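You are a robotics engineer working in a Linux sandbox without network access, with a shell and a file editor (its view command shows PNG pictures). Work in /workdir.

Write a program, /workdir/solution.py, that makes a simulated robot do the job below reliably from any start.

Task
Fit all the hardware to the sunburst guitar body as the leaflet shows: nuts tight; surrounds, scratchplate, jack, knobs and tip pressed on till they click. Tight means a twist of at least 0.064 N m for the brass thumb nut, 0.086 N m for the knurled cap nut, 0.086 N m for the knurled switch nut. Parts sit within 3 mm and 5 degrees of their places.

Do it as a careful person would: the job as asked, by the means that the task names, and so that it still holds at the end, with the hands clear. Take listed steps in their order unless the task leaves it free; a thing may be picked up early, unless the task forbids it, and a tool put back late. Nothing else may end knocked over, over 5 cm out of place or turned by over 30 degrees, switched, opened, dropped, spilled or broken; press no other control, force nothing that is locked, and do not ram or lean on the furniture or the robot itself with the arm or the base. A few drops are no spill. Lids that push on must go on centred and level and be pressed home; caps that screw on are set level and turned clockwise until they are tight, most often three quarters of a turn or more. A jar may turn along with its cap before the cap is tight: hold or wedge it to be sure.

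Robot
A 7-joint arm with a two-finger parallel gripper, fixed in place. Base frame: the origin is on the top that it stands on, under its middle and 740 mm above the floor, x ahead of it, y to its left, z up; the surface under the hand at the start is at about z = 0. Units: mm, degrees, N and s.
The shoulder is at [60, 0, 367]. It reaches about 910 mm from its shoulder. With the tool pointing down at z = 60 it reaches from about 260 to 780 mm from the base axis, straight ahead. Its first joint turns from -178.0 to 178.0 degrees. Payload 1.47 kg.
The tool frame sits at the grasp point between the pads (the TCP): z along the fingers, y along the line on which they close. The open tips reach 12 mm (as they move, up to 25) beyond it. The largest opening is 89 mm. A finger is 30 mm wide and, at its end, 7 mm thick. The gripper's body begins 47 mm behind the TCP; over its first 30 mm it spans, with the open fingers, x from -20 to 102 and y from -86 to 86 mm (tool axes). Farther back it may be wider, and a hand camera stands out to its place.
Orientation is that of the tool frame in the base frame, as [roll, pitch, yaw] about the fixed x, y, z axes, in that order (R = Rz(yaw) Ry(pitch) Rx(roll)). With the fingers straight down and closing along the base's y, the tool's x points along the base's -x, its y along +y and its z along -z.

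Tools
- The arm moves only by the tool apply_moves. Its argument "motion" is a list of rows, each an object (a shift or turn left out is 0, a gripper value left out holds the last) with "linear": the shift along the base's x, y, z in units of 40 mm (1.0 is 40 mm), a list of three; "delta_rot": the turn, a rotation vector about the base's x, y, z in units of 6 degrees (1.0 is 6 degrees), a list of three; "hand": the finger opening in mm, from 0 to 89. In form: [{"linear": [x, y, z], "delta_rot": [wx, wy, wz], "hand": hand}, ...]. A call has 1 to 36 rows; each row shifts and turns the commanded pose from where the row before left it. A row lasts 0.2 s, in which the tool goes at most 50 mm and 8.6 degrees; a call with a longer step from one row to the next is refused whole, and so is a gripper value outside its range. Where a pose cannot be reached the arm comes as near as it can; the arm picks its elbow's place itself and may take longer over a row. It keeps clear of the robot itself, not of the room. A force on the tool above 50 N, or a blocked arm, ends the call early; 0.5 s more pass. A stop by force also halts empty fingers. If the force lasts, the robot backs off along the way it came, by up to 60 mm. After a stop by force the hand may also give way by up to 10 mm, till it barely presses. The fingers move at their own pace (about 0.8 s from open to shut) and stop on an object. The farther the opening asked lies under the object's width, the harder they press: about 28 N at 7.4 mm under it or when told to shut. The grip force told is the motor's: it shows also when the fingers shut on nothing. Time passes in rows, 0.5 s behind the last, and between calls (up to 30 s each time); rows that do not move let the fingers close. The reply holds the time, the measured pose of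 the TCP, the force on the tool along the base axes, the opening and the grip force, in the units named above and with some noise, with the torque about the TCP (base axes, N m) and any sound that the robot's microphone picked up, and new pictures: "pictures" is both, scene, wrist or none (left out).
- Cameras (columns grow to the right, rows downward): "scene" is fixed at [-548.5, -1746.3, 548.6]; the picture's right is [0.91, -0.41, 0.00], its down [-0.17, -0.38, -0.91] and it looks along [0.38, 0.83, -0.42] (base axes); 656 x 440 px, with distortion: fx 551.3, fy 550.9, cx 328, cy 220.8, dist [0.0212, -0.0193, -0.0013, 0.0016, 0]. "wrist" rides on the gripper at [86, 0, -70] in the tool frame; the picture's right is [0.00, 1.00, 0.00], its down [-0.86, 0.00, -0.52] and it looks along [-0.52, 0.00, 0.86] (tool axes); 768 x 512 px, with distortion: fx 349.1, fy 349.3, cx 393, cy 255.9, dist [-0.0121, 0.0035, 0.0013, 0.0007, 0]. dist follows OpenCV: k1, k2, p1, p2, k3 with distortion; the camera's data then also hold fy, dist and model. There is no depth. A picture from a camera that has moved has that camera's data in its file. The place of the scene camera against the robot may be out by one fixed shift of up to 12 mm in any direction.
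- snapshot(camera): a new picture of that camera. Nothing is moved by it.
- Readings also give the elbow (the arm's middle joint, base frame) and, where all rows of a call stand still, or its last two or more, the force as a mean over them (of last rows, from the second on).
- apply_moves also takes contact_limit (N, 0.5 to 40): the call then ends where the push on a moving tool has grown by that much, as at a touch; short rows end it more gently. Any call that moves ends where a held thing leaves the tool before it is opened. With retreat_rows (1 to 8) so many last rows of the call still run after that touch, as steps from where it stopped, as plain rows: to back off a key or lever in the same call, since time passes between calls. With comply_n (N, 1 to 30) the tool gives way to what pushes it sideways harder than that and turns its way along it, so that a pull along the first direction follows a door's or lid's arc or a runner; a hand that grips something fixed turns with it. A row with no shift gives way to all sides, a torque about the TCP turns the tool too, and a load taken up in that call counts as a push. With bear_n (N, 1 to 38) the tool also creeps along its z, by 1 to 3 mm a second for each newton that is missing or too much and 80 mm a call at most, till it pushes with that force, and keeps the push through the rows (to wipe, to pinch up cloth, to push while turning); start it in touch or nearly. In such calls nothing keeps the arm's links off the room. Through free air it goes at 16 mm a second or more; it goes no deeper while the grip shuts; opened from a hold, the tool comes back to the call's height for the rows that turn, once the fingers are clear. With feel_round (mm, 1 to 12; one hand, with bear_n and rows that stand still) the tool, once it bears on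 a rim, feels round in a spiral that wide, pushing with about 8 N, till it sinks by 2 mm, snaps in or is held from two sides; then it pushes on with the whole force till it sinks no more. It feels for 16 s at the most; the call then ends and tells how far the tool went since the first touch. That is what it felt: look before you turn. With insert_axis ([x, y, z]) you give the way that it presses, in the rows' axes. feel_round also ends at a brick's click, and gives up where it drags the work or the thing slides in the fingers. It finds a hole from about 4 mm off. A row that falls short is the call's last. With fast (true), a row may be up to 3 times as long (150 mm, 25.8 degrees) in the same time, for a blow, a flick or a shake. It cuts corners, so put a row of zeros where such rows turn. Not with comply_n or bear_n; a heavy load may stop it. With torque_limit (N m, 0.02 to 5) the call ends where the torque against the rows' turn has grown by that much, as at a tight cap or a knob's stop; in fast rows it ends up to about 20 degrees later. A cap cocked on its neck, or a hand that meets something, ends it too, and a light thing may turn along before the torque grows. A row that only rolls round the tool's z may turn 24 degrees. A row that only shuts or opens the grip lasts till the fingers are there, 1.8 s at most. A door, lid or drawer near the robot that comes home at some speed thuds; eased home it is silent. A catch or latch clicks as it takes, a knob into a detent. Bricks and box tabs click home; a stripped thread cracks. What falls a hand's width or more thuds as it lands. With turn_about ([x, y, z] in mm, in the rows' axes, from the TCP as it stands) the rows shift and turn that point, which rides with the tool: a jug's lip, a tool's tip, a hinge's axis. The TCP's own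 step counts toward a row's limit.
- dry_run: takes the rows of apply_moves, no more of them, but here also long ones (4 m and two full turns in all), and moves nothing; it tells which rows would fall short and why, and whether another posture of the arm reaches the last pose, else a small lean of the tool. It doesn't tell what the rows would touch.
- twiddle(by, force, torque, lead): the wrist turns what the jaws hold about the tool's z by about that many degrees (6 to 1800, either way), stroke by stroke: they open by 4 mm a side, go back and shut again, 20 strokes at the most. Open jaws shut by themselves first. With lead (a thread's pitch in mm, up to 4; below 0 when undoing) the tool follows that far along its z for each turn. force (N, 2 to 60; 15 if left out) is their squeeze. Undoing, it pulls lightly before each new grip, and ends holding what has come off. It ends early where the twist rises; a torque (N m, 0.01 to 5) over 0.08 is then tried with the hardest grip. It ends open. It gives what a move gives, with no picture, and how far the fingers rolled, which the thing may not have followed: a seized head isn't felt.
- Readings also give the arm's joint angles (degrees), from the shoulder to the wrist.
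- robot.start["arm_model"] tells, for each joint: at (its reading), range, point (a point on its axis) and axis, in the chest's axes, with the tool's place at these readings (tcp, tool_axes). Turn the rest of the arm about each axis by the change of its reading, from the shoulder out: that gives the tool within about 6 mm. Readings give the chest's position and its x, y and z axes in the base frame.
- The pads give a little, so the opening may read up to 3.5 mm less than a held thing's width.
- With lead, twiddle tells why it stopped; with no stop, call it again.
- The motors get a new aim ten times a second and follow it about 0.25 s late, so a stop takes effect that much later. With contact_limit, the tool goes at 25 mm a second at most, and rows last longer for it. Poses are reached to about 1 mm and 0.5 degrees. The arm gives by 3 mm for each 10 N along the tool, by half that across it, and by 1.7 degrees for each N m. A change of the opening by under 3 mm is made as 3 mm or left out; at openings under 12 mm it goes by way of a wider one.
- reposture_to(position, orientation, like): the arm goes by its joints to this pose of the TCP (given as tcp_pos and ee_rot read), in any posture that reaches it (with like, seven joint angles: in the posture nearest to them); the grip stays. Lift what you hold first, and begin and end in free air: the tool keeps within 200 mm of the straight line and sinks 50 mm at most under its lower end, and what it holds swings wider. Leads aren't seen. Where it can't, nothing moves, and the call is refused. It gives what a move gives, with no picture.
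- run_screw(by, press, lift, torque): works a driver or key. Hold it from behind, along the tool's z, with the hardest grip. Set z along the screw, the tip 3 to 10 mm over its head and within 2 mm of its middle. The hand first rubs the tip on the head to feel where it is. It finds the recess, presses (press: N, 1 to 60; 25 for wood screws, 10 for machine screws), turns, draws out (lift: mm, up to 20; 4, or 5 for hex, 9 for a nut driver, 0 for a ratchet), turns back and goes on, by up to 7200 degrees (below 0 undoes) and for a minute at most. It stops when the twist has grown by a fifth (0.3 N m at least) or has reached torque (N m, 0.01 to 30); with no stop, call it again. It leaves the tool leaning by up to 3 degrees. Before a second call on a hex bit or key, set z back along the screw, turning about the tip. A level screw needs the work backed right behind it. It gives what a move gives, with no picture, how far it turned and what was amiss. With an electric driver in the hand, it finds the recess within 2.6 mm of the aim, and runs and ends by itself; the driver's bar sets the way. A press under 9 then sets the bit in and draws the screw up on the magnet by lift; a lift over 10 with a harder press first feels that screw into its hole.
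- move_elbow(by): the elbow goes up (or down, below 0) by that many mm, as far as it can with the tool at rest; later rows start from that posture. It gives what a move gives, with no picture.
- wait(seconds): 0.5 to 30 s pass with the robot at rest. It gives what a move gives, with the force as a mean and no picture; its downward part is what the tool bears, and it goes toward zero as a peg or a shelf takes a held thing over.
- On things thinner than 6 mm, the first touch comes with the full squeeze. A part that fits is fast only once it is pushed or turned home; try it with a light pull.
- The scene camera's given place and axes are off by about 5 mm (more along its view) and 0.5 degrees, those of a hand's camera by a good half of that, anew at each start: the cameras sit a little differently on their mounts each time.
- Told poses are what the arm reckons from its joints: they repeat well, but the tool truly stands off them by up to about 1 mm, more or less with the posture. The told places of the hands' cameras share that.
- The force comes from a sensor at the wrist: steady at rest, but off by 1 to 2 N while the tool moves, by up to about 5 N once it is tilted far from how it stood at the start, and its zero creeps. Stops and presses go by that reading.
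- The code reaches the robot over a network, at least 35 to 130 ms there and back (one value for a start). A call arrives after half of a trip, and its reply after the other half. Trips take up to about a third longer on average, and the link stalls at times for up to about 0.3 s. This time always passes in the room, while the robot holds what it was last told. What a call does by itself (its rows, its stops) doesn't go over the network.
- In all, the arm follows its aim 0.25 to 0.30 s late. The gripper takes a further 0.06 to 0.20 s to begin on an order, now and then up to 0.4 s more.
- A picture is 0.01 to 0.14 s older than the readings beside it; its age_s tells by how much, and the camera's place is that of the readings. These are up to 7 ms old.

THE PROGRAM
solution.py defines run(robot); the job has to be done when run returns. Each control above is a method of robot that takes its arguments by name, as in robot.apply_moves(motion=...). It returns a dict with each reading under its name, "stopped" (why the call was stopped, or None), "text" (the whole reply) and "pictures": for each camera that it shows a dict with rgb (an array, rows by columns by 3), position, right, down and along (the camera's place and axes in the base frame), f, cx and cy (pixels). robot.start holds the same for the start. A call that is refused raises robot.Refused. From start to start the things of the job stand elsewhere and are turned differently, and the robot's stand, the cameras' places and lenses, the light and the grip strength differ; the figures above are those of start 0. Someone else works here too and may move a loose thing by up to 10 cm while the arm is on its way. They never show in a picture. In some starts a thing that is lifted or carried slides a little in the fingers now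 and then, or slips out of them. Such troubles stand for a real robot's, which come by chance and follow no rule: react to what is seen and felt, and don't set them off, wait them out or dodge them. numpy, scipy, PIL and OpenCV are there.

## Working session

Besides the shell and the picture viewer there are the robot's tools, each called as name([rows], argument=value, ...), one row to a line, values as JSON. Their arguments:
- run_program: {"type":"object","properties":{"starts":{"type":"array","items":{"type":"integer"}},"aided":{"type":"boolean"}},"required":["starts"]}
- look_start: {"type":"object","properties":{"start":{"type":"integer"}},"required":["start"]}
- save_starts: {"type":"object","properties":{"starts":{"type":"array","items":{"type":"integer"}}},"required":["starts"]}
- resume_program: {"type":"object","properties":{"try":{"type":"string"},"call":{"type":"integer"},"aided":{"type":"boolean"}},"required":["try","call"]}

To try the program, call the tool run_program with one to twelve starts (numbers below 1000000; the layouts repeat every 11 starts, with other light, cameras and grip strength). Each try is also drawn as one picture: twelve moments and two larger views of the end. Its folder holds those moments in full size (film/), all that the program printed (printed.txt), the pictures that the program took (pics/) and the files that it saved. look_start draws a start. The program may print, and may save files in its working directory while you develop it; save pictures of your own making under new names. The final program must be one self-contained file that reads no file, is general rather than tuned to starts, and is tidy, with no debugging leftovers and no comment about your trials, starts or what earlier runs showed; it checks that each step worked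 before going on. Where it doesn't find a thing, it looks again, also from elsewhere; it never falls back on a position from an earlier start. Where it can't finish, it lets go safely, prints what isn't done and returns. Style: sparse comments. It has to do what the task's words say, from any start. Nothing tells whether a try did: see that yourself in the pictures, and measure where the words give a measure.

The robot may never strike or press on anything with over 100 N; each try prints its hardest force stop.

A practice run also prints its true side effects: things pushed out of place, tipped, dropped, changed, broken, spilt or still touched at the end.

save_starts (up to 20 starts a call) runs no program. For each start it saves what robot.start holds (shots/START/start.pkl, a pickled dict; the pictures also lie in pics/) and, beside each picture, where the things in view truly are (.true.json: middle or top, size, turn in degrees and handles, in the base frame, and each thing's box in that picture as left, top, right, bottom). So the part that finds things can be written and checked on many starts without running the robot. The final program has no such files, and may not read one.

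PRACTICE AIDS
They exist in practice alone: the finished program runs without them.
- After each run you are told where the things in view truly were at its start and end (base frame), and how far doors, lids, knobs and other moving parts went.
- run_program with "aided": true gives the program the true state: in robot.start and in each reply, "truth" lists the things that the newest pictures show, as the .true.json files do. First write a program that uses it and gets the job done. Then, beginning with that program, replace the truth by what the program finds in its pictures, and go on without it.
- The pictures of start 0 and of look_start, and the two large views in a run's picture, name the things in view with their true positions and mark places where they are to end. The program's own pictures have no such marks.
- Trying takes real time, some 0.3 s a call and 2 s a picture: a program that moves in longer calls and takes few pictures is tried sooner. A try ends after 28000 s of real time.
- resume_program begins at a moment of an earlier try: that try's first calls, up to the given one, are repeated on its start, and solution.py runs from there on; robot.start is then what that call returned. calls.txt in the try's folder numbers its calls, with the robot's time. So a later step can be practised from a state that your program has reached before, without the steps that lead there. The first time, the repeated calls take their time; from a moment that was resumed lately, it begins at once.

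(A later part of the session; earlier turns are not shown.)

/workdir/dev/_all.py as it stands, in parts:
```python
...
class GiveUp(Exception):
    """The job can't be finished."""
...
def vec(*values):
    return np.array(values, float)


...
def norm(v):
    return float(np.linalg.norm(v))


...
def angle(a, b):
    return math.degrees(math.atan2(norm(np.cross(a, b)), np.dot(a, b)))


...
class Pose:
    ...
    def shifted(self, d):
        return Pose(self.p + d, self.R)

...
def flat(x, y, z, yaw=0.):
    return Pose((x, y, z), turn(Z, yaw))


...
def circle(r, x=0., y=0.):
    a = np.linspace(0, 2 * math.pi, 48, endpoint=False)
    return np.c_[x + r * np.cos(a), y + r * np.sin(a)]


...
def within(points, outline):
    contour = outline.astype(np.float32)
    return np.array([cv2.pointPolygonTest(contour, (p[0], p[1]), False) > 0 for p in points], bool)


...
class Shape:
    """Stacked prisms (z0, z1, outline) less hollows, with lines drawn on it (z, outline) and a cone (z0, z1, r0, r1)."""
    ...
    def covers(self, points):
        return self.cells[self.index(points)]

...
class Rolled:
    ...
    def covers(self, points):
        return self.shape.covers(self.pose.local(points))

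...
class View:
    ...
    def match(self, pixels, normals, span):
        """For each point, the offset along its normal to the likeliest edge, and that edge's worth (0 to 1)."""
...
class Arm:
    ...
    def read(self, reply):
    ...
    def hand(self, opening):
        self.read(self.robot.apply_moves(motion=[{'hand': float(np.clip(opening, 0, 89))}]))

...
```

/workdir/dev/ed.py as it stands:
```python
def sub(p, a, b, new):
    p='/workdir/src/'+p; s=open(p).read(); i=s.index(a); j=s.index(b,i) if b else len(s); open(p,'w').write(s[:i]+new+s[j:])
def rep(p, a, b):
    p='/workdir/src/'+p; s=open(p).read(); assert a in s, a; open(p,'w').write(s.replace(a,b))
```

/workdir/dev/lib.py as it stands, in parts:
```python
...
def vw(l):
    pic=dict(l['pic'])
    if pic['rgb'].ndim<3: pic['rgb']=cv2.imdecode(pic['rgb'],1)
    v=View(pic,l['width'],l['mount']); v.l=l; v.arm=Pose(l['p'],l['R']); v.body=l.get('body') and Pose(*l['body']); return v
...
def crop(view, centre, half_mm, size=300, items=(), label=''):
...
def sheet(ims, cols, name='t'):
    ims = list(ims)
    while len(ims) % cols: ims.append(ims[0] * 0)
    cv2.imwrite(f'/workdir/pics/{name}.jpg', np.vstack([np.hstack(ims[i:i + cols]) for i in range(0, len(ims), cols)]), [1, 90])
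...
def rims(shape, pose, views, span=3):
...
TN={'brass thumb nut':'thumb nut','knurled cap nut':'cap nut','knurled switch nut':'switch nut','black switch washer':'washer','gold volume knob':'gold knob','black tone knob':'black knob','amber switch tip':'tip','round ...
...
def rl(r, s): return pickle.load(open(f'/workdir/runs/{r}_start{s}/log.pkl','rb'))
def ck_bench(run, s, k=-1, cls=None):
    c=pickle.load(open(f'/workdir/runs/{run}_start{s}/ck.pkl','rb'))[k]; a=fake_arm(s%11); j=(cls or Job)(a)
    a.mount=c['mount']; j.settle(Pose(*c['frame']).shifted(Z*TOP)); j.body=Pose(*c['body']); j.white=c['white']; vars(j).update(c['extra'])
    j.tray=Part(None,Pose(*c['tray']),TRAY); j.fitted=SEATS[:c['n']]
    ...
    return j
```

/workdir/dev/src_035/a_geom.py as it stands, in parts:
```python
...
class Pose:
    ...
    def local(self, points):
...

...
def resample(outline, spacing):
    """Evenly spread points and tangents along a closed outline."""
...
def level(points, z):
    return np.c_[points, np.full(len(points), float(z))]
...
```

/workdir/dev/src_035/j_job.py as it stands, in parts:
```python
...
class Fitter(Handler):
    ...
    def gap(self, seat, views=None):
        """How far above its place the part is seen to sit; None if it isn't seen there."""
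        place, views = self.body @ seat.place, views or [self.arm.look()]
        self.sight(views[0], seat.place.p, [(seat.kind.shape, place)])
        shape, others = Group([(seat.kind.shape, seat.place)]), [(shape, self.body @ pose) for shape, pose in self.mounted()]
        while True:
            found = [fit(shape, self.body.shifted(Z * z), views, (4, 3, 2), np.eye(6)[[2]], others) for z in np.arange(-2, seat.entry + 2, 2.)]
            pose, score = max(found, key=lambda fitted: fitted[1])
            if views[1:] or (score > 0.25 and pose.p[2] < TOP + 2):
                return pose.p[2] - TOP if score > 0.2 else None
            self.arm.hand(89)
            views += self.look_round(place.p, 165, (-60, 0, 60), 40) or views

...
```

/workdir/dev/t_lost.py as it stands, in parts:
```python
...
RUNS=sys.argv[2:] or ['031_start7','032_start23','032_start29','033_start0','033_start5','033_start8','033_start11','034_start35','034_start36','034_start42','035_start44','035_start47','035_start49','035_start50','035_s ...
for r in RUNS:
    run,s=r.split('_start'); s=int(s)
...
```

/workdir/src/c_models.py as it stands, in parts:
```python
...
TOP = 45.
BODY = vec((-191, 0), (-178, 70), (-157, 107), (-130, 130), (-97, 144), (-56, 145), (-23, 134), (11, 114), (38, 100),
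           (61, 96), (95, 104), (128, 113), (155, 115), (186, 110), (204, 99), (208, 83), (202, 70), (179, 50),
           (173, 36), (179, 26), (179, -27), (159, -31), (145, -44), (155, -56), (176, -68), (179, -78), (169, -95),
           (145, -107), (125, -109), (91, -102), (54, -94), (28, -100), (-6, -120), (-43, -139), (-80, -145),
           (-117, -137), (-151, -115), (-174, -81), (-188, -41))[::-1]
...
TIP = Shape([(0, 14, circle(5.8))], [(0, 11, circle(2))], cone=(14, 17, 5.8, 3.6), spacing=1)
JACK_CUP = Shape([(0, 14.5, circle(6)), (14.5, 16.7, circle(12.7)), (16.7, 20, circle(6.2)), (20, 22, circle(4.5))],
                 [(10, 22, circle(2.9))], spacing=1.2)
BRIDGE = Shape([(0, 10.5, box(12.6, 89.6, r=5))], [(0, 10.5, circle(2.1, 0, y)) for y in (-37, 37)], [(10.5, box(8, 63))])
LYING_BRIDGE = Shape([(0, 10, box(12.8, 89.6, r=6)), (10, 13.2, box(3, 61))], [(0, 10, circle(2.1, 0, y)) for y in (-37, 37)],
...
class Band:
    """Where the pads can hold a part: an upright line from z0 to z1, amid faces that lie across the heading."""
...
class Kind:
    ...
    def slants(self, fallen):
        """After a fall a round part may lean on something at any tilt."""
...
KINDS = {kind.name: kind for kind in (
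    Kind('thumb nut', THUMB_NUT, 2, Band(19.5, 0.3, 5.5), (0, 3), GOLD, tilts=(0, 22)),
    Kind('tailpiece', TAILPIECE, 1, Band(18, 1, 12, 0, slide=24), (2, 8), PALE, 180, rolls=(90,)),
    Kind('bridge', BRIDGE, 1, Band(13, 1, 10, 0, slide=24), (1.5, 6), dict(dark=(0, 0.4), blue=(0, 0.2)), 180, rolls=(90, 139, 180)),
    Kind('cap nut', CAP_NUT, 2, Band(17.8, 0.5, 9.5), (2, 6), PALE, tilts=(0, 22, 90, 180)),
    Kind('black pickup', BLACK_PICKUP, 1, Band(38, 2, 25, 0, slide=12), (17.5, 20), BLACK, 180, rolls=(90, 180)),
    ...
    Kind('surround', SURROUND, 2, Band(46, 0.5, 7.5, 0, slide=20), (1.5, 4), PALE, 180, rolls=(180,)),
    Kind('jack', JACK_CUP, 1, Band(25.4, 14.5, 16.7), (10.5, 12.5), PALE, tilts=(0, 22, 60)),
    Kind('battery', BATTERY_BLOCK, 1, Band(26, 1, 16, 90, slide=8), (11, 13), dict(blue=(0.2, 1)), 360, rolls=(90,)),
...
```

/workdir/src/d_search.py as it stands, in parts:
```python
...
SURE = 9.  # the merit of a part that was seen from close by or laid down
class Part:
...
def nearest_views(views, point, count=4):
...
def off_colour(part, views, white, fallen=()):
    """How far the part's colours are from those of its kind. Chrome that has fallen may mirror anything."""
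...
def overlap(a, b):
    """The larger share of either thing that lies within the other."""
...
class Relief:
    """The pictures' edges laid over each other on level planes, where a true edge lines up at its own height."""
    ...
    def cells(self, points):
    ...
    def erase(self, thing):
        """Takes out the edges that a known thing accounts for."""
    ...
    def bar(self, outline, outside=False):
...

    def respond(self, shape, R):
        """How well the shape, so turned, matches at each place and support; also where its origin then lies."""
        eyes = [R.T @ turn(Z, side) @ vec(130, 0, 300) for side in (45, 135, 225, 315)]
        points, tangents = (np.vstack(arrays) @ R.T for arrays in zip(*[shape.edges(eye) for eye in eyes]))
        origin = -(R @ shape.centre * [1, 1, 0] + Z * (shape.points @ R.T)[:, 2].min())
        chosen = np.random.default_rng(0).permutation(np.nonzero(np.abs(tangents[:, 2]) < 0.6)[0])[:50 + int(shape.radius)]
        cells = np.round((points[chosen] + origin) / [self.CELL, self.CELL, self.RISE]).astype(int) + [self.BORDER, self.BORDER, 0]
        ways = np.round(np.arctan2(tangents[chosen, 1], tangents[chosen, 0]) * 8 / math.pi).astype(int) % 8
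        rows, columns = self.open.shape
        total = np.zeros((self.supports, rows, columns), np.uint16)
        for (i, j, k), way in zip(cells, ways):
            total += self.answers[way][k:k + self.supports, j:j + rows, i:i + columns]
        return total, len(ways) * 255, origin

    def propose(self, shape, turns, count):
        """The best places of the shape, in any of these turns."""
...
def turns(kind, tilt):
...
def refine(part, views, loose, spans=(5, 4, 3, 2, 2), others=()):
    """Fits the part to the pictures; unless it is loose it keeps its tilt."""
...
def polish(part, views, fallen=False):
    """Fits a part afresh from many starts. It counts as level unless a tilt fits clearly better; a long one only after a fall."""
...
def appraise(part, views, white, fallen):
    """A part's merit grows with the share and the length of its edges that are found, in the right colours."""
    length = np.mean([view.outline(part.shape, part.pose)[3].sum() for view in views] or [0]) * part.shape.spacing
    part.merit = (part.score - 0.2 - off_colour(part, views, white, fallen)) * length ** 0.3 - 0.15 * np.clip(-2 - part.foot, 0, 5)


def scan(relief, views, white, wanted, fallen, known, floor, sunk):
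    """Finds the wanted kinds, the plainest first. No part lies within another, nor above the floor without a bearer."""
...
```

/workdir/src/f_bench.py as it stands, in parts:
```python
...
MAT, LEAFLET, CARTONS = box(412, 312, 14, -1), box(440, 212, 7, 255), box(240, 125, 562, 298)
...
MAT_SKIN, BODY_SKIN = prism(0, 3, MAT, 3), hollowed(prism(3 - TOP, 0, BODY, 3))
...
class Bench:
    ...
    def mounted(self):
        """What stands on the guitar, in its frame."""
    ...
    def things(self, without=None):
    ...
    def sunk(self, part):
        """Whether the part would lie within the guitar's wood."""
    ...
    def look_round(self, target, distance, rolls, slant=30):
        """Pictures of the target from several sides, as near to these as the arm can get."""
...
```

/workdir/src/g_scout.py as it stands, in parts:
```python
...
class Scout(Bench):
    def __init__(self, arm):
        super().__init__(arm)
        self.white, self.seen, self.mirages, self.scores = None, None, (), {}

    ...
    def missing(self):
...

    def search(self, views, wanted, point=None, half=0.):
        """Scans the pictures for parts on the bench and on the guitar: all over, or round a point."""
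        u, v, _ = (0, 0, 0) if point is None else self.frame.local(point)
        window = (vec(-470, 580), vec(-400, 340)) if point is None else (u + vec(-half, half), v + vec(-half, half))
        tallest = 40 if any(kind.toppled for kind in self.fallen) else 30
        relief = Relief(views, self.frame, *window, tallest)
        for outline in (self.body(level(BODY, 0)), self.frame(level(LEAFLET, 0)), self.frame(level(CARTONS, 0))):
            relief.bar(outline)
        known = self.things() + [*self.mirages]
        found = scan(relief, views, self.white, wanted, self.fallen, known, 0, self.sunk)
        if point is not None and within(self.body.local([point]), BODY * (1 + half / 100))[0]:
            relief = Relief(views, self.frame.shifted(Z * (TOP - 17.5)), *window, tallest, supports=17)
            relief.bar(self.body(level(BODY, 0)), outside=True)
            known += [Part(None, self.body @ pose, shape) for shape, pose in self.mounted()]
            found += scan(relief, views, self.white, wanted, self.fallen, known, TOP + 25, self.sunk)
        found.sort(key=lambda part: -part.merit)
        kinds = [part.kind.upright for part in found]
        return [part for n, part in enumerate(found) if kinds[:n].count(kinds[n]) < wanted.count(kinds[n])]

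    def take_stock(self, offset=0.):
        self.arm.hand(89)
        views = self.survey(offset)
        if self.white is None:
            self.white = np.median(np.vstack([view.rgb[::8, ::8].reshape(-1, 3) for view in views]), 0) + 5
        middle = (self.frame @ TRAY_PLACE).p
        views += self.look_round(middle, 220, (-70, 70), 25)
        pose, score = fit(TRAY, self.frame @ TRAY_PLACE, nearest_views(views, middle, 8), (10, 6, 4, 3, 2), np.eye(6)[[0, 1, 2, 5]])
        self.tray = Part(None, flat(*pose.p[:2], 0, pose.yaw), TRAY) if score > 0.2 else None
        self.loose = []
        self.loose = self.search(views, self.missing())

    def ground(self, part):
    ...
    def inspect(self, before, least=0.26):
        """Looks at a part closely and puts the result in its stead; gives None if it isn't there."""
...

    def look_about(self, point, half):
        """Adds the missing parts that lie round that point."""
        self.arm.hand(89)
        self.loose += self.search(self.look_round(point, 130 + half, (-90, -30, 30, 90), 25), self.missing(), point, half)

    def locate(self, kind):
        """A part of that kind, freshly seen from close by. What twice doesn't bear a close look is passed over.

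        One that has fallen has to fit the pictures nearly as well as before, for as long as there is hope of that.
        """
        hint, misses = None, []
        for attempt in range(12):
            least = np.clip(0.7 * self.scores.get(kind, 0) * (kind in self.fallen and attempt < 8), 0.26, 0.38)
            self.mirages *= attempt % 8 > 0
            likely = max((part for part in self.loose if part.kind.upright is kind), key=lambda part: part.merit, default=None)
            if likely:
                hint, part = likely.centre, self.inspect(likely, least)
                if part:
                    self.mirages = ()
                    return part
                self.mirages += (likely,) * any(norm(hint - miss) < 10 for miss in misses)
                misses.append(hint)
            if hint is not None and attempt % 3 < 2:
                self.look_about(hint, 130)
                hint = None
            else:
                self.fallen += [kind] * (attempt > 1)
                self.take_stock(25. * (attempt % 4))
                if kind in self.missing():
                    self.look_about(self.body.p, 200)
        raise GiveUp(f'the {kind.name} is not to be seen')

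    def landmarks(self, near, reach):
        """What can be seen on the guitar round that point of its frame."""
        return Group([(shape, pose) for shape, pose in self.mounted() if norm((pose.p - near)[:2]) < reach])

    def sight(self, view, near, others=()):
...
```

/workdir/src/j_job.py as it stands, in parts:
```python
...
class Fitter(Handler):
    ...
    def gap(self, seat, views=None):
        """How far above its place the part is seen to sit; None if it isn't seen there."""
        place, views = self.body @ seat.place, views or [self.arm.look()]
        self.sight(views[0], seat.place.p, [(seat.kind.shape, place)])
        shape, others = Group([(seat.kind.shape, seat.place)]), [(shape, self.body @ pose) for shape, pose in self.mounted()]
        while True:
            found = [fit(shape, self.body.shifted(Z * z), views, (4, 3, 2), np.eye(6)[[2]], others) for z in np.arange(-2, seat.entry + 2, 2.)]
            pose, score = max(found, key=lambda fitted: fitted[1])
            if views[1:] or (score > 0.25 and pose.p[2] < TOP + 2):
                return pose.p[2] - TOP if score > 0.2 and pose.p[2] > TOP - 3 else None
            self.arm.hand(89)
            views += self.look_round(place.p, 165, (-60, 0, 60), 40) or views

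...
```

```bash
cd /workdir; sed -i 's/tallest = 40 if any(kind.toppled for kind in self.fallen) else 30/tallest = 40 if self.fallen else 30/' src/g_scout.py; for f in runs/03[2-5]_start*/out.txt; do awk -v f=$f '/^==/{k=$0} /^  gap/&&$3!="None"&&$3<-2{print f,k,$0}' $f; done | cut -c6-130
export OMP_NUM_THREADS=1; (python3 dev/t_lost.py . 031_start7 032_start23 032_start29 033_start0 033_start5 033_start8 033_start11 034_start35 034_start36 034_start42 035_start44 > /tmp/l1b.txt 2>&1 &); python3 dev/t_lost.py . 035_start47 035_start49 035_start50 035_start52 035_start53 > /tmp/l2b.txt 2>&1; sleep 30; cat /tmp/l1b.txt /tmp/l2b.txt | cut -c1-130 | grep -v 'err [0-2] '; wc -l /tmp/l?b.txt
```

```text
032_start23/out.txt == battery   gap v155 -2.2 [true-est [-0.5  1.6  0.5] t0]
034_start35/out.txt == battery   gap v166 -3.0 [true-est [2.  1.4 0.5] t0]
034_start37/out.txt == battery   gap v146 -2.6 [true-est [1.2 1.9 0.5] t0]
034_start38/out.txt == tip   gap v255 -3.7 [true-est [1.5 2.9 0.5] t0]
034_start41/out.txt == battery   gap v169 -3.3 [true-est [0.9 0.9 0.5] t0]
035_start50/out.txt == battery   gap v182 -4.5 [true-est [ 0.1 -0.7  0.8] t0]
035_start52/out.txt == jack   gap v110 -5.7 [true-est [455.8 216.2 -32.7] t60]
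035_start52/out.txt == jack   gap v114 -5.1 [true-est [456.2 215.8 -32.7] t60]
035_start52/out.txt == jack   gap v118 -5.2 [true-est [456.1 215.3 -32.7] t60]
035_start52/out.txt == jack   gap v122 -5.3 [true-est [456.2 215.2 -32.7] t60]
035_start52/out.txt == jack   gap v126 -5.2 [true-est [456.4 214.9 -32.7] t60]
032_start29 177 gold knob true [425. 197.  12.] t87 d217 [] 9s
033_start0 61 nickel pickup [] found err -1 t3 R1 s0.54 m1.92 c0.00 7s
033_start8 47 tailpiece true [ 229. -290.    7.] t0 d203 [] 4s
034_start36 120 nickel pickup [] found err -1 t1 R0 s0.23 m0.19 c0.00 6s
034_start42 76 bridge true [325. 284.   7.] t90 d73 found err 4 t3 R0 s0.62 m2.42 c0.00 13s
034_start42 283 surround true [ 8. -3. 54.] t13 d8 found err 4 t4 R0 s0.48 m2.00 c0.00 7s
035_start47 153 black pickup true [-386. -104.   19.] t90 d400 found err 490 t11 R1 s0.54 m0.18 c0.31 15s
035_start47 203 nickel pickup true [-227.    3.   15.] t3 d729 found err 649 t1 R0 s0.27 m0.46 c0.00 6s
035_start47 223 surround true [-241. -146.    4.] t180 d282 [] 11s
035_start49 43 tailpiece true [361. 317.   7.] t0 d82 found err 177 t17 R0 s0.68 m2.87 c0.00 2s
035_start49 109 jack true [513.  50.  10.] t60 d21 found err 121 t62  s0.33 m0.56 c0.00 9s
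035_start52 43 tailpiece true [ 394. -103.   20.] t25 d29 found err 3 t5 R0 s0.44 m1.40 c0.00 2s
035_start52 107 jack true [299. 163.  10.] t60 d54 found err 104 t63  s0.27 m0.26 c0.00 17s
035_start52 310 tip true [570.   5.   9.] t158 d124 found err 3 t161  s0.59 m1.44 c0.00 2s
  23 /tmp/l1b.txt
  25 /tmp/l2b.txt
  48 total
```

```bash
cd /workdir; python3 - <<'E'
exec(open('/workdir/dev/ed.py').read())
rep('j_job.py',"if score > 0.2 and pose.p[2] > TOP - 3 else None","if score > 0.2 else None")
E
cat > /tmp/v4.py <<'E'
exec(open('/workdir/dev/lib.py').read())
ims=[]; K=KINDS['jack']
for s,rng in ((52,(104,105,106,107)),(49,(108,109,134,135))):
    L=rl('035',s); V=[vw(L[i]) for i in rng]
    T=[t for t in L[rng[0]]['truth'] if TN.get(t['name'])=='jack'][0]; print(T)
    p=polish(Part(K,Pose(vec(*T['centre'])-K.shape.centre)),V,True); print(p.score,p.pose.tilt,p.centre-T['centre'],p.foot)
    for v in V: ims.append(crop(v,p.centre,20,360,[(K.shape,p.pose)]))
    rims(K.shape,p.pose,V)
sheet(ims,4)
E
python3 /tmp/v4.py | cut -c1-330
```

```text
{'name': 'round jack cup', 'centre': [479.0, 221.0, 10.0], 'size': [26.0, 26.0, 22.0], 'yaw': 167.0, 'tilt': 60, 'foot_top_z': [-9.0, 30.0]}
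0.297006642153264 62.52551398699591 [-1.31 -1.14 -0.88] -1.2425231672291517
   s z=0 size=[12. 12.] c=[-0.  0.] n=89 worth=0.30 dr=0.54 dz=1.17
   s z=14.5 size=[25.4 25.4] c=[-0.  0.] n=178 worth=0.24 dr=-0.27 dz=-0.45
   s z=16.7 size=[25.4 25.4] c=[-0.  0.] n=300 worth=0.37 dr=-0.17 dz=0.14
   s z=16.7 size=[12.4 12.4] c=[-0. -0.] n=92 worth=0.24 dr=-0.61 dz=-0.20
   s z=20 size=[12.4 12.4] c=[-0. -0.] n=144 worth=0.16 dr=-0.14 dz=-0.11
   s z=20 size=[9. 9.] c=[-0. -0.] n=93 worth=0.25 dr=-0.97 dz=1.39
   s z=22 size=[9. 9.] c=[-0. -0.] n=112 worth=0.38 dr=-0.55 dz=-0.10
   h z=22 size=[5.8 5.8] c=[-0. -0.] n=72 worth=0.33 dr=0.25 dz=-0.19
{'name': 'round jack cup', 'centre': [552.0, -5.0, 10.0], 'size': [26.0, 26.0, 22.0], 'yaw': -147.0, 'tilt': 60, 'foot_top_z': [-8.0, 29.0]}
0.31915608620791724 62.26079607667036 [-0.47  0.86  0.61] 0.21025763677812748
   s z=0 size=[12. 12.] c=[-0.  0.] n=100 worth=0.38 dr=-0.03 dz=0.17
   s z=14.5 size=[12. 12.] c=[-0.  0.] n=22 worth=0.39 dr=0.23 dz=-1.27
   s z=14.5 size=[25.4 25.4] c=[-0.  0.] n=207 worth=0.29 dr=0.30 dz=-0.35
   s z=16.7 size=[25.4 25.4] c=[-0.  0.] n=275 worth=0.41 dr=-0.27 dz=0.02
   s z=16.7 size=[12.4 12.4] c=[-0. -0.] n=71 worth=0.27 dr=-0.11 dz=-0.25
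   s z=20 size=[12.4 12.4] c=[-0. -0.] n=138 worth=0.18 dr=-0.19 dz=0.49
   s z=20 size=[9. 9.] c=[-0. -0.] n=81 worth=0.22 dr=-0.82 dz=0.47
   s z=22 size=[9. 9.] c=[-0. -0.] n=111 worth=0.34 dr=-0.76 dz=0.02
   h z=22 size=[5.8 5.8] c=[-0. -0.] n=71 worth=0.30 dr=-0.05 dz=0.10
```

View /workdir/pics/t.jpg

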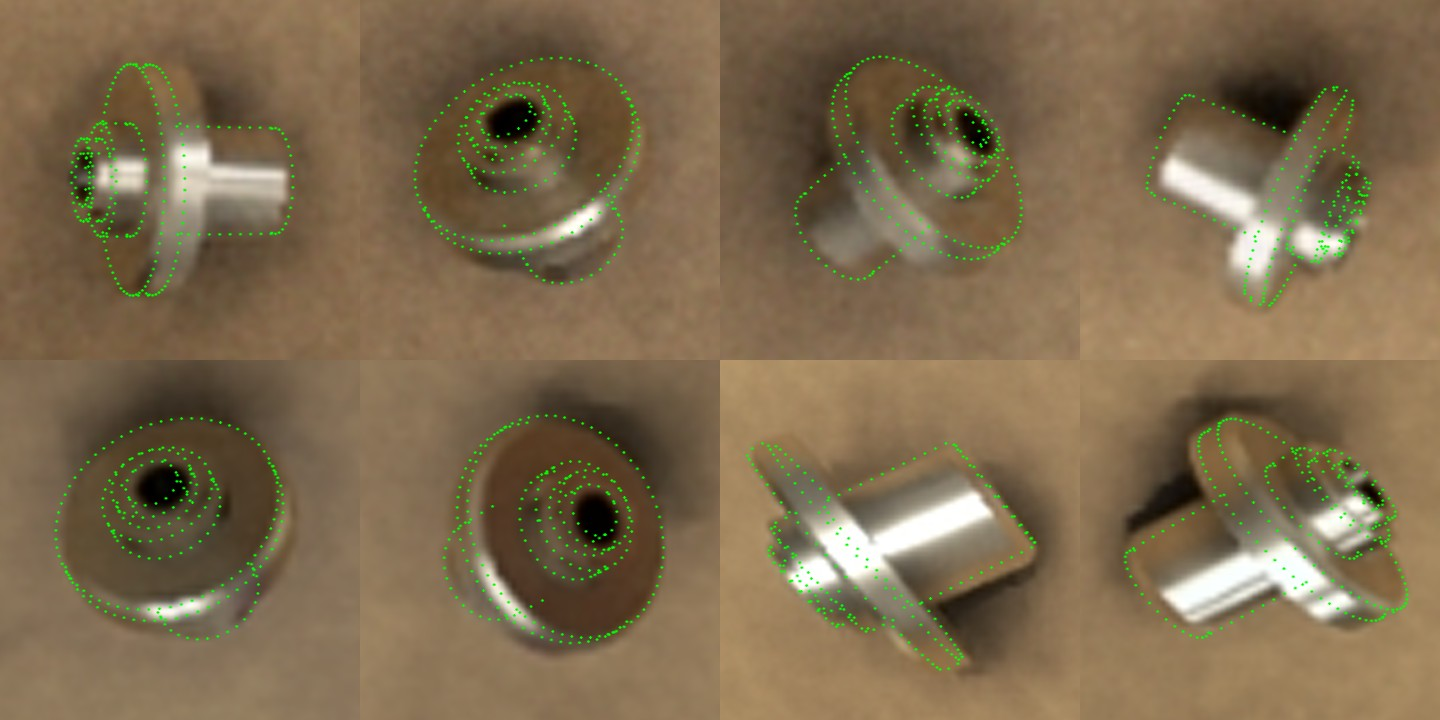

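```bash
cd /workdir; cat > /tmp/v5.py <<'E'
exec(open('/workdir/dev/lib.py').read())
K=KINDS['jack']; sets=[]
for s,rng in ((52,(104,105,106,107)),(49,(108,109,134,135)),(52,(98,99,100)),(49,(100,101,102)),(49,(58,59,60))):
    L=rl('035',s); V=[vw(L[i]) for i in rng]
    T=[t for e in (L[rng[0]],L[rng[1]],L[rng[0]-1]) for t in e['truth'] if TN.get(t['name'])=='jack']
    if not T: continue
    T=T[0]; p=polish(Part(K,Pose(vec(*T['centre'])-K.shape.centre)),V,T['tilt']>0); sets.append((p,V,T))
def mk(x):
    a,b,c,r0,r1,r2,r3,h,top=x
    return Shape([(0,a,circle(r0)),(a,b,circle(r1)),(b,c,circle(r2)),(c,top,circle(r3))],[(10,top,circle(h))],spacing=1.2)
def sc(x):
    S=mk(x); return np.array([refine(Part(K,p.pose,S),V,T['tilt']>0,(3,2,2)).score for p,V,T in sets])
x=np.array([13.2,16.8,20,6,12.7,6.2,4,2.9,22]); print(sc([14.5,16.7,20,6,12.7,6.2,4.5,2.9,22]),sc(x)); best=sc(x).sum()
for step in (0.6,0.3):
  for i in range(9):
    for d in (step,-step):
        while True:
            y=x.copy(); y[i]+=d; s=sc(y).sum()
            if s>best+0.003: x,best=y,s
            else: break
print(x,sc(x))
E
OMP_NUM_THREADS=1 python3 /tmp/v5.py
```

```text
[0.3  0.32 0.36] [0.32 0.37 0.38]
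[13.2 16.8 20.9  6.  12.1  6.2  2.8  2.9 21.1] [0.39 0.44 0.49]
```

```bash
cd /workdir; python3 - <<'E'
exec(open('/workdir/dev/ed.py').read())
sub('c_models.py','JACK_CUP = ','BRIDGE = ','''JACK_CUP = Shape([(0, 13.2, circle(6)), (13.2, 16.8, circle(12.3)), (16.8, 21.1, circle(6.2))], [(10, 21.1, circle(2.9))], spacing=1.2)
''')
rep('c_models.py',"Band(25.4, 14.5, 16.7)","Band(25.4, 13.6, 16.6)")
E
cat > /tmp/v6.py <<'E'
exec(open('/workdir/dev/lib.py').read())
K=KINDS['jack']
for s,rng,pt in ((52,(104,105,106,107),(266.6,119.6,0)),(49,(106,107,108,109),(509,70,0))):
    L=rl('035',s); V=[vw(L[i]) for i in rng]; j=ck_bench('035',s,1 if s==52 else 0)
    T=vec(*[t for t in L[rng[-1]]['truth'] if TN.get(t['name'])=='jack'][0]['centre'])
    R=Relief(V,j.frame,pt[0]+vec(-130,130),pt[1]+vec(-130,130),40)
    for t in j.things():
        if t.kind is not K: R.erase(t)
    for tilt in K.slants(True):
        P=[Part(K,p) for p in R.propose(K.shape,turns(K,tilt),50)]
        n=[i for i,p in enumerate(P) if norm((p.centre-T)[:2])<7]
        out=[]
        for i in n[:2]:
            p=P[i]; near=nearest_views(V,p.centre); appraise(refine(p,near,tilt%180!=0),near,j.white,[K]); out.append((i,round(p.score,2),round(p.merit,2),round(p.pose.tilt),len(near)))
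        print(s,tilt,len(P),out)
E
OMP_NUM_THREADS=1 python3 /tmp/v6.py; OMP_NUM_THREADS=1 python3 dev/t_lost.py jack 035_start49 035_start52
```

```text
52 0 50 [(27, 0.22, np.float64(-0.15), 0, 4), (35, 0.21, np.float64(0.03), 0, 4)]
52 25 50 []
52 60 50 []
52 90 50 []
52 125 50 []
52 155 50 [(46, 0.24, np.float64(0.18), 154, 4)]
52 180 49 [(10, 0.22, np.float64(0.12), 180, 4)]
49 0 50 [(7, 0.2, np.float64(-0.01), 0, 4), (16, 0.17, np.float64(-0.14), 0, 4)]
49 25 50 [(49, 0.22, np.float64(-0.04), 30, 4)]
49 60 50 [(36, 0.43, np.float64(1.12), 62, 4)]
49 90 50 []
49 125 50 []
49 155 50 [(46, 0.3, np.float64(0.47), 160, 4)]
49 180 49 [(3, 0.25, np.float64(0.23), 180, 4), (7, 0.26, np.float64(0.27), 180, 4)]
035_start49 109 jack true [513.  50.  10.] t60 d21 found err 129 t118  s0.38 m0.74 c0.00 5s
035_start52 107 jack true [299. 163.  10.] t60 d54 found err 100 t57  s0.33 m0.52 c0.00 15s
```

```bash
cd /workdir; sed -n '/^def prism/,/^class Shape/p' src/a_geom.py | head -12; grep -n "STAND_BLOCKS =" -A4 src/*.py | cut -c1-200; cat > /tmp/v7.py <<'E'
exec(open('/workdir/dev/lib.py').read())
ims=[]
def blots(R,cloud,count):
    clear=np.ones(R.answers.shape[2:],np.uint8)
    i,j,_=R.cells(R.frame.local(cloud)).T; ok=(i>=0)&(j>=0)&(i<clear.shape[1])&(j<clear.shape[0]); clear[j[ok],i[ok]]=0
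    raw=R.answers[:,:8].max((0,1)).astype(np.float32)
    busy=cv2.GaussianBlur((raw/255)**2*cv2.erode(clear,np.ones((7,7))),(0,0),5)[R.BORDER:-R.BORDER,R.BORDER:-R.BORDER]*R.open
    rows,cols=np.nonzero((busy==cv2.dilate(busy,np.ones((11,11))))&(busy>0.02)); o=np.argsort(-busy[rows,cols])[:count]
    ims.append(cv2.resize(np.hstack([raw[42:-42,42:-42]*(0.4+0.6*cv2.erode(clear,np.ones((7,7)))[42:-42,42:-42]),busy*600]).clip(0,255).astype('u1')[::-1],(700,350)))
    return [(R.frame(R.corner+vec(cols[n]+R.BORDER,rows[n]+R.BORDER,0)*R.CELL),busy[rows[n],cols[n]]) for n in o]
for s,k,rng,pt,name in ((52,1,(104,105,106,107),(266.6,119.6,0),'jack'),(49,0,(106,107,108,109),(509,70,0),'jack'),(44,4,(77,78,79,80),(440,30,0),'cap nut'),(49,2,(400,401,402,403),(390,10,0),'gold knob')):
    K=KINDS[name]
    L=rl('035',s); V=[vw(L[i]) for i in rng]; j=ck_bench('035',s,k)
    T=min([vec(*t['centre']) for e in L[rng[0]:rng[-1]+1] for t in e['truth'] if TN.get(t['name'])==name and t['tilt']>30],key=lambda c:0)
    R=Relief(V,j.frame,pt[0]+vec(-130,130),pt[1]+vec(-130,130),40)
    R.bar(j.body(level(BODY,0)))
    cloud=np.vstack([j.fixed,j.frame(level(resample(MAT,2)[0],0)),j.body(BODY_SKIN)]+[t.pose(t.shape.points) for t in j.things() if t.kind is not K or name!='jack'])
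    print(s,[(round(norm((p-T)[:2])),round(float(b),2)) for p,b in blots(R,cloud,8)])
sheet(ims,2)
E
OMP_NUM_THREADS=1 python3 /tmp/v7.py
```

```text
def prism(z0, z1, outline, spacing):
    """Points on the top and the walls of a prism."""
    rim = resample(outline, spacing)[0]
    walls = [level(rim, z) for z in np.linspace(z0, z1, 2 + int((z1 - z0) / spacing / 2))]
    return np.vstack(walls + [level(inside(outline, spacing), z1)])


class Shape:
src/b_vision.py:7:STAND_BLOCKS = [prism(70, 102, box(275, 345, 2.5, 42.5), 5), prism(0, 70, circle(120), 8),
src/b_vision.py-8-                prism(102, 460, circle(72, 60, 0), 15), prism(102, 600, circle(32, *MAST), 15)]
src/b_vision.py-9-
src/b_vision.py-10-
src/b_vision.py-11-def reach(width):
52 [(1, 0.31), (101, 0.24), (117, 0.23), (190, 0.23), (200, 0.21), (141, 0.2), (166, 0.12), (187, 0.11)]
49 [(171, 0.47), (89, 0.35), (111, 0.32), (6, 0.3), (116, 0.26), (100, 0.17), (128, 0.17), (134, 0.13)]
44 [(231, 0.6), (244, 0.44), (146, 0.42), (178, 0.36), (6, 0.23), (212, 0.22), (184, 0.16), (176, 0.16)]
49 [(165, 0.34), (13, 0.23), (12, 0.18), (142, 0.17), (123, 0.17), (121, 0.17), (47, 0.16), (50, 0.12)]
```

View /workdir/pics/t.jpg

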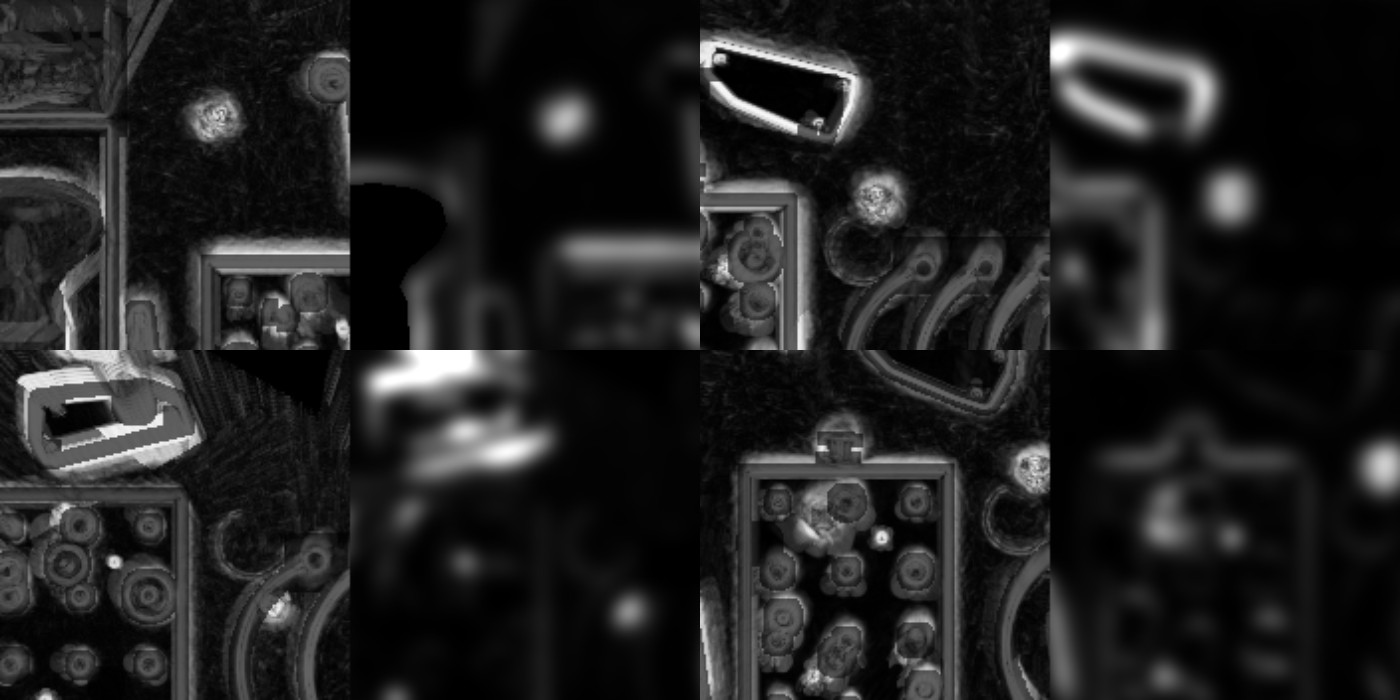

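```bash
cd /workdir; cat > /tmp/e3.py <<'E'
exec(open('/workdir/dev/ed.py').read())
rep('d_search.py','''    def respond(self, shape, R):
''','''    def blots(self, cloud, count):
        """The round patches that are richest in edges, away from the known points."""
        clear, inner = np.ones(self.answers.shape[2:], np.uint8), np.s_[self.BORDER:-self.BORDER]
        i, j, _ = np.clip(self.cells(self.frame.local(cloud)), 0, (clear.shape[1] - 1, clear.shape[0] - 1, 0)).T
        clear[j, i] = 0
        busy = cv2.GaussianBlur(self.answers[:, :self.supports].max((0, 1)) ** 2. * cv2.erode(clear, np.ones((7, 7))), (0, 0), 5)
        xx, yy, xy = (cv2.Sobel(busy, -1, *orders) for orders in ((2, 0), (0, 2), (1, 1)))
        bulge = (-xx - yy - np.hypot(xx - yy, 2 * xy))[inner, inner] * self.open
        rows, columns = np.nonzero((bulge == cv2.dilate(bulge, np.ones((11, 11)))) & (bulge > 0))
        return [self.frame(self.corner + vec(columns[n] + self.BORDER, rows[n] + self.BORDER, 0) * self.CELL)
                for n in np.argsort(-bulge[rows, columns])[:count]]

    def respond(self, shape, R):
''')
sub('g_scout.py','    def search(self','    def take_stock','''    def strays(self, relief, views, wanted, known, floor):
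        """Tries the round kinds that have fallen on whatever in the pictures nothing known accounts for."""
        kinds = [kind for kind in dict.fromkeys(wanted) if kind in self.fallen and not kind.period]
        cloud, found = np.vstack([self.fixed] + [thing.pose(thing.shape.points) for thing in known]), []
        for kind, spot in itertools.product(kinds, relief.blots(cloud, 6) if kinds else ()):
            on_tray = self.tray and self.tray.shape.covers(self.tray.pose.local(spot + Z * 5))
            part = Part(kind, flat(*spot[:2], 10 if on_tray else floor))
            near = nearest_views(views, part.centre)
            if len(near) > 1:
                found.append(polish(part, near, True))
                appraise(found[-1], near, self.white, kinds)
        return [part for part in found if part.merit > 0.15 and not self.sunk(part) and all(overlap(part, other) < 0.2 for other in known)]

    def search(self, views, wanted, point=None, half=0.):
        """Scans the pictures for parts on the bench and on the guitar: all over, or round a point."""
        u, v, _ = (0, 0, 0) if point is None else self.frame.local(point)
        window = (vec(-470, 580), vec(-400, 340)) if point is None else (u + vec(-half, half), v + vec(-half, half))
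        known = self.things() + [*self.mirages] + [Part(None, self.body @ pose, shape) for shape, pose in self.mounted()]
        on_guitar = point is not None and within(self.body.local([point]), BODY * (1 + half / 100))[0]
        found, chosen = [], []
        for floor, depth, supports in [(0, 0, 9)] + [(TOP, 17.5, 17)] * bool(on_guitar):
            relief = Relief(views, self.frame.shifted(Z * (floor - depth)), *window, 40 if self.fallen else 30, supports)
            relief.bar(self.body(level(BODY, 0)), outside=floor > 0)
            for outline in (LEAFLET, CARTONS):
                relief.bar(self.frame(level(outline, 0)))
            if point is None or half > 50:
                found += self.strays(relief, views, wanted, known, floor)
            found += scan(relief, views, self.white, wanted, self.fallen, known, floor and floor + 25, self.sunk)
        for part in sorted(found, key=lambda part: -part.merit):
            kind = part.kind.upright
            if sum(other.kind.upright is kind for other in chosen) < wanted.count(kind) and all(overlap(part, other) < 0.2 for other in chosen):
                chosen.append(part)
        return chosen

''')
E
python3 /tmp/e3.py
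export OMP_NUM_THREADS=1; (python3 dev/t_lost.py 'jack|tip|nut' 035_start44 035_start47 035_start49 > /tmp/l1b.txt 2>&1 &); python3 dev/t_lost.py 'jack|knob|tip|nut' 035_start52; sleep 20; cat /tmp/l1b.txt
```

```text
035_start52 107 jack true [299. 163.  10.] t60 d54 found err 2 t62  s0.35 m0.73 c0.00 40s
035_start52 180 switch nut true [156.  60.  50.] t9 d20 found err 2 t0  s0.59 m1.42 c0.08 17s
035_start52 197 gold knob true [477.  71.  12.] t87 d30 found err 2 t84  s0.56 m1.48 c0.00 13s
035_start52 220 gold knob true [371. 202.  12.] t90 d66 found err 1 t90  s0.51 m1.26 c0.00 16s
035_start52 251 black knob true [572. 140.   8.] t180 d104 found err 2 t180  s0.70 m2.17 c0.00 11s
035_start52 310 tip true [570.   5.   9.] t158 d124 found err 3 t161  s0.59 m1.44 c0.00 13s
035_start44 80 cap nut true [515. -31.   9.] t90 d116 found err 213 t126  s0.46 m1.08 c0.00 15s
035_start47 41 thumb nut true [ 468. -162.    3.] t0 d25 found err 2 t0  s0.69 m2.06 c0.01 6s
035_start47 58 thumb nut true [361. 177.   3.] t0 d112 found err 2 t0  s0.67 m2.01 c0.00 13s
035_start47 119 cap nut true [398. -61.  16.] t0 d6 found err 2 t0  s0.54 m1.49 c0.00 12s
035_start47 136 cap nut true [ 361. -113.   16.] t0 d42 found err 2 t0  s0.51 m1.36 c0.00 16s
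035_start49 109 jack true [513.  50.  10.] t60 d21 found err 1 t57  s0.39 m0.95 c0.00 20s
035_start49 367 switch nut true [ 505. -187.    4.] t0 d11 found err 1 t0  s0.76 m2.56 c0.00 9s
```

```bash
cd /workdir; cat >> dev/t_lost.py <<'E'
        if F and os.environ.get('SHOW') and (not T or norm(F[0].centre-T[0]['centre'])>6):
            IMS+=[crop(v,F[0].centre,F[0].shape.radius*1.5+15,250,[(F[0].shape,F[0].pose)],f'{r[4:]} {K.name}') for v in (nearest_views(V,F[0].centre)*3)[:3]]; sheet(IMS,6)
E
sed -i 's/^for r in RUNS:/IMS=[]\nfor r in RUNS:/' dev/t_lost.py; SHOW=1 OMP_NUM_THREADS=1 python3 dev/t_lost.py 'cap|tail|nickel' 035_start44 035_start49 033_start0 | cut -c1-130
```

```text
035_start44 80 cap nut true [515. -31.   9.] t90 d116 found err 213 t126  s0.46 m1.08 c0.00 14s
035_start49 43 tailpiece true [361. 317.   7.] t0 d82 found err 177 t17 R0 s0.68 m2.87 c0.00 2s
033_start0 61 nickel pickup [] found err -1 t3 R1 s0.54 m1.92 c0.00 7s
```

View /workdir/pics/t.jpg

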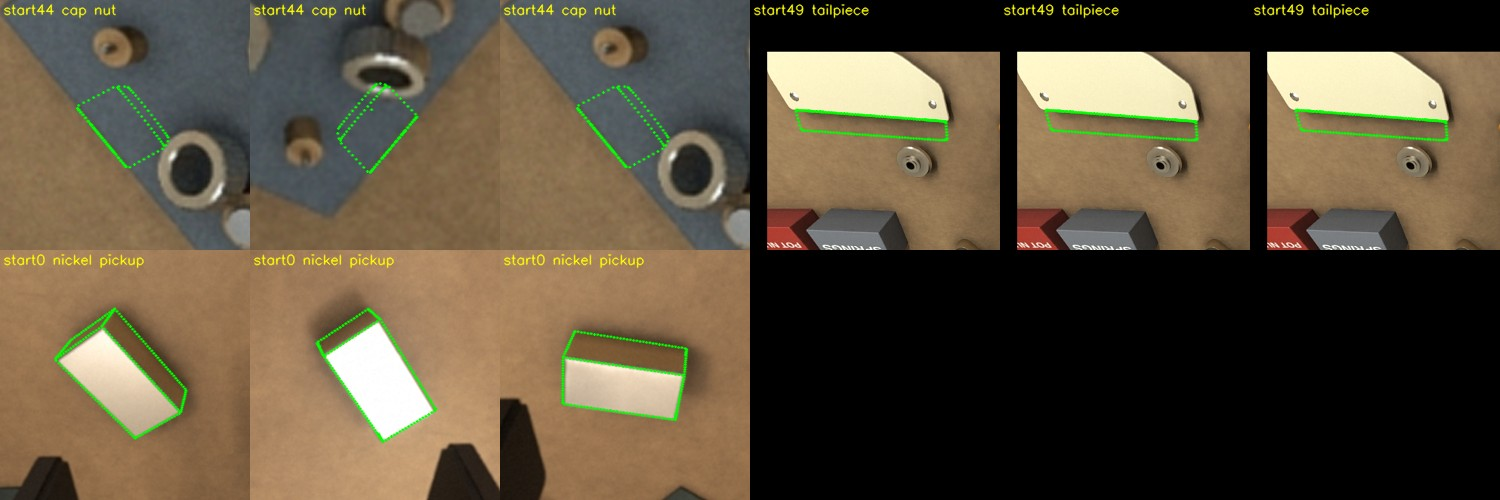

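```bash
cd /workdir; cat > /tmp/e4.py <<'E'
exec(open('/workdir/dev/ed.py').read())
rep('d_search.py','''    part.merit = (part.score - 0.2 - off_colour(part, views, white, fallen)) * length ** 0.3 - 0.15 * np.clip(-2 - part.foot, 0, 5)
''','''    doubt = 0.2 + off_colour(part, views, white, fallen) + vec(1, 0.35, 0.1, 0, 0)[len(views)] * (part.kind.upright in fallen)
    part.merit = (part.score - doubt) * length ** 0.3 - 0.15 * np.clip(-2 - part.foot, 0, 5)
''')
rep('g_scout.py','''        self.loose = []
        self.loose = self.search(views, self.missing())
''','''        self.loose, self.latest = [], (views, None, 0)
        self.add_missing()
''')
rep('g_scout.py',"self.white, self.seen, self.mirages, self.scores = None, None, (), {}","self.white = self.seen = self.latest = None\n        self.mirages, self.scores = (), {}")
rep('g_scout.py','''    def take_stock(self''','''    def add_missing(self):
        """Adds the missing parts that the latest pictures show."""
        views, point, half = self.latest
        self.loose += self.search(views, self.missing(), point, half)

    def take_stock(self''')
sub('g_scout.py','    def look_about(self','    def landmarks','''    def look_about(self, point, half):
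        self.arm.hand(89)
        self.latest = self.look_round(point, 130 + half, (-90, -30, 30, 90), 25), point, half
        self.add_missing()

    def locate(self, kind):
        """A part of that kind, freshly seen from close by. What doesn't bear a close look is passed over.

        One that has fallen has to fit the pictures nearly as well as before, for as long as there is hope of that.
        """
        misses, sweeps, self.mirages = [], 0, ()
        for attempt in itertools.count():
            least = np.clip(0.7 * self.scores.get(kind, 0) * (kind in self.fallen and sweeps < 3), 0.26, 0.38)
            likely = max((part for part in self.loose if part.kind.upright is kind), key=lambda part: part.merit, default=None)
            if likely:
                part = self.inspect(likely, least)
                if part:
                    self.mirages = ()
                    return part
                mere_guess = kind in self.fallen and likely.merit != SURE
                self.mirages += (likely,) * (mere_guess or any(norm(likely.centre - miss) < 10 for miss in misses))
                misses.append(likely.centre)
                if attempt % 3 < 2:
                    self.add_missing() if mere_guess else self.look_about(likely.centre, 130)
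                    continue
            sweeps += 1
            self.mirages *= sweeps != 3
            self.fallen += [kind] * (sweeps > 1)
            if sweeps > 6:
                raise GiveUp(f'the {kind.name} is not to be seen')
            if sweeps in (2, 5):
                self.look_about(self.body.p, 200)
            else:
                self.take_stock(25. * (sweeps % 5))

''')
E
python3 /tmp/e4.py
OMP_NUM_THREADS=1 python3 dev/t_lost.py 'cap|tail' 035_start44 035_start49 035_start52| cut -c1-130
cat > dev/t_insp.py <<'E'
"replays logged inspects as if the kind had fallen: REGEX MAX runs..."
exec(open('/workdir/dev/lib.py').read())
import re as _re, sys
seen={}
for r in sys.argv[3:]:
    run,s=r.split('_start'); s=int(s)
    L=rl(run,s); j=ck_bench(run,s,0); j.arm.hand=lambda w:0
    for l in open(f'/workdir/runs/{r}/out.txt'):
        m=_re.match(r'  inspect v(\d+) (%s) (ROLL.)? +\[(.*?)\] t(\d+) s(\S+) (.*)'%sys.argv[1],l)
        if not m: continue
        i=int(m[1]); K=KINDS[m[2]]; n=5 if m[3] or 50<int(m[5])<130 else 3
        E=[L[k] for k in range(i-n+1,i+1) if L[k]['tag']=='inspect']
        c=j.frame(np.array(m[4].split(),float))
        T=[t for e in E for t in (e['truth'] or []) if TN.get(t['name'])==K.name and norm(vec(*t['centre'])-c)<15]
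        T=T[0] if T else dict(tilt=-1,centre=c); key=(K.name,T['tilt'],s); seen[key]=seen.get(key,0)+1
        if seen[key]>int(sys.argv[2]): continue
        V=[vw(e) for e in E]; calls=[V[:3],V[3:]]; j.look_round=lambda *a:calls.pop(0); j.body=Pose(*E[0]['body'])
        p=Part(K,Pose(c-K.shape.centre)); j.loose=[p]; j.fallen=[K]; t=time.time()
        q=j.inspect(p)
        if not q: print(r[4:],i,K.name,T['tilt'],'GONE'); continue
        up=q.pose.R@(q.shape.pose.R if q.kind.righting else np.eye(3))@Z
        print(r[4:],i,K.name,'true',T['tilt'],'est',round(angle(up,Z)),'t%.0f'%q.pose.tilt,f's{q.score:.2f}',(q.centre-T['centre']).round(),f'{time.time()-t:.0f}s',flush=True)
E
export OMP_NUM_THREADS=1; (python3 dev/t_insp.py 'tailpiece|jack' 2 035_start49 035_start52 035_start47 > /tmp/i1.txt 2>&1 &); python3 dev/t_insp.py bridge 2 035_start50 035_start47 034_start42 033_start11 035_start44 035_start45 035_start51; cat /tmp/i1.txt
```

```text
035_start44 80 cap nut true [515. -31.   9.] t90 d116 found err 2 t86  s0.44 m0.94 c0.00 13s
035_start49 43 tailpiece true [361. 317.   7.] t0 d82 found err 1 t2  s0.66 m2.65 c0.00 1s
035_start52 43 tailpiece true [ 394. -103.   20.] t25 d29 found err 3 t5 R0 s0.44 m1.40 c0.00 2s
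start50 64 bridge true 0 est 0 t0 s0.77 [ 0. -0. -2.] 4s
start50 68 bridge true 0 est 0 t0 s0.70 [-0. -0. -2.] 4s
start50 78 bridge true 180 est 180 t0 s0.79 [ 1. -0. -0.] 5s
start50 94 bridge true 180 est 0 t0 s0.58 [ 0. -0. -0.] 8s
start50 101 bridge true -1 est 0 t0 s0.58 [-0. -0.  0.] 5s
start47 89 bridge true 0 est 0 t0 s0.65 [-1.  1. -2.] 4s
start47 101 bridge true 90 est 90 t0 s0.45 [-1.  0. -1.] 6s
start47 105 bridge true 0 est 0 t0 s0.75 [-1.  0. -2.] 5s
start42 69 bridge true 0 est 0 t0 s0.56 [-0.  1. -2.] 4s
start42 79 bridge true 90 est 90 t0 s0.56 [ 0. -1. -1.] 5s
start42 83 bridge true 90 est 90 t0 s0.68 [ 0.  0. -1.] 5s
start42 132 bridge true 139 est 139 t0 s0.43 [ 1.  1. -0.] 5s
start42 137 bridge true 139 est 139 t0 s0.55 [ 1.  1. -0.] 5s
start42 141 bridge true 0 est 0 t0 s0.72 [ 1.  0. -2.] 5s
start11 37 bridge true 0 est 0 t0 s0.71 [ 1. -1. -2.] 5s
start11 47 bridge true 90 est 90 t0 s0.54 [ 0. -1. -1.] 5s
start11 50 bridge true 90 est 90 t0 s0.38 [ 1.  3. -1.] 5s
start44 59 bridge true 0 est 0 t0 s0.75 [ 0. -0. -2.] 5s
start45 72 bridge true 0 est 0 t0 s0.67 [ 0. -0. -2.] 5s
start45 76 bridge true 0 est 0 t0 s0.64 [-0. -0. -2.] 5s
start51 62 bridge true 0 est 0 t0 s0.70 [ 1.  1. -2.] 5s
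start51 66 bridge true 0 est 0 t0 s0.74 [ 1.  1. -2.] 5s
start49 36 tailpiece true 0 est 0 t0 s0.68 [-0.  0. -0.] 2s
start49 48 tailpiece true -1 est 51 t39 s0.30 [-11. -14.   2.] 4s
start49 57 tailpiece true -1 est 90 t0 s0.31 [-1. -2.  2.] 5s
start49 60 jack true -1 est 0 t0 s0.51 [-0. -0. -0.] 4s
start49 102 jack true 0 est 0 t0 s0.53 [-1. -0. -0.] 5s
start52 36 tailpiece true 0 est 0 t0 s0.63 [-1. -1. -0.] 2s
start52 48 tailpiece true 25 est 24 t24 s0.62 [-1. -1. -0.] 3s
start52 57 tailpiece true 57 est 109 t19 s0.39 [ 2. -3. -0.] 4s
start52 63 tailpiece true 24 est 26 t26 s0.65 [-1. -1. -0.] 2s
start52 70 tailpiece true 24 est 25 t25 s0.62 [-1. -1. -0.] 2s
start52 100 jack true 0 est 0 t0 s0.43 [-2. -1. -0.] 5s
start47 72 tailpiece true 0 est 0 t0 s0.71 [-1. -1. -0.] 2s
start47 82 tailpiece true 4 est 0 t0 s0.43 [-1. -0. -2.] 2s
```

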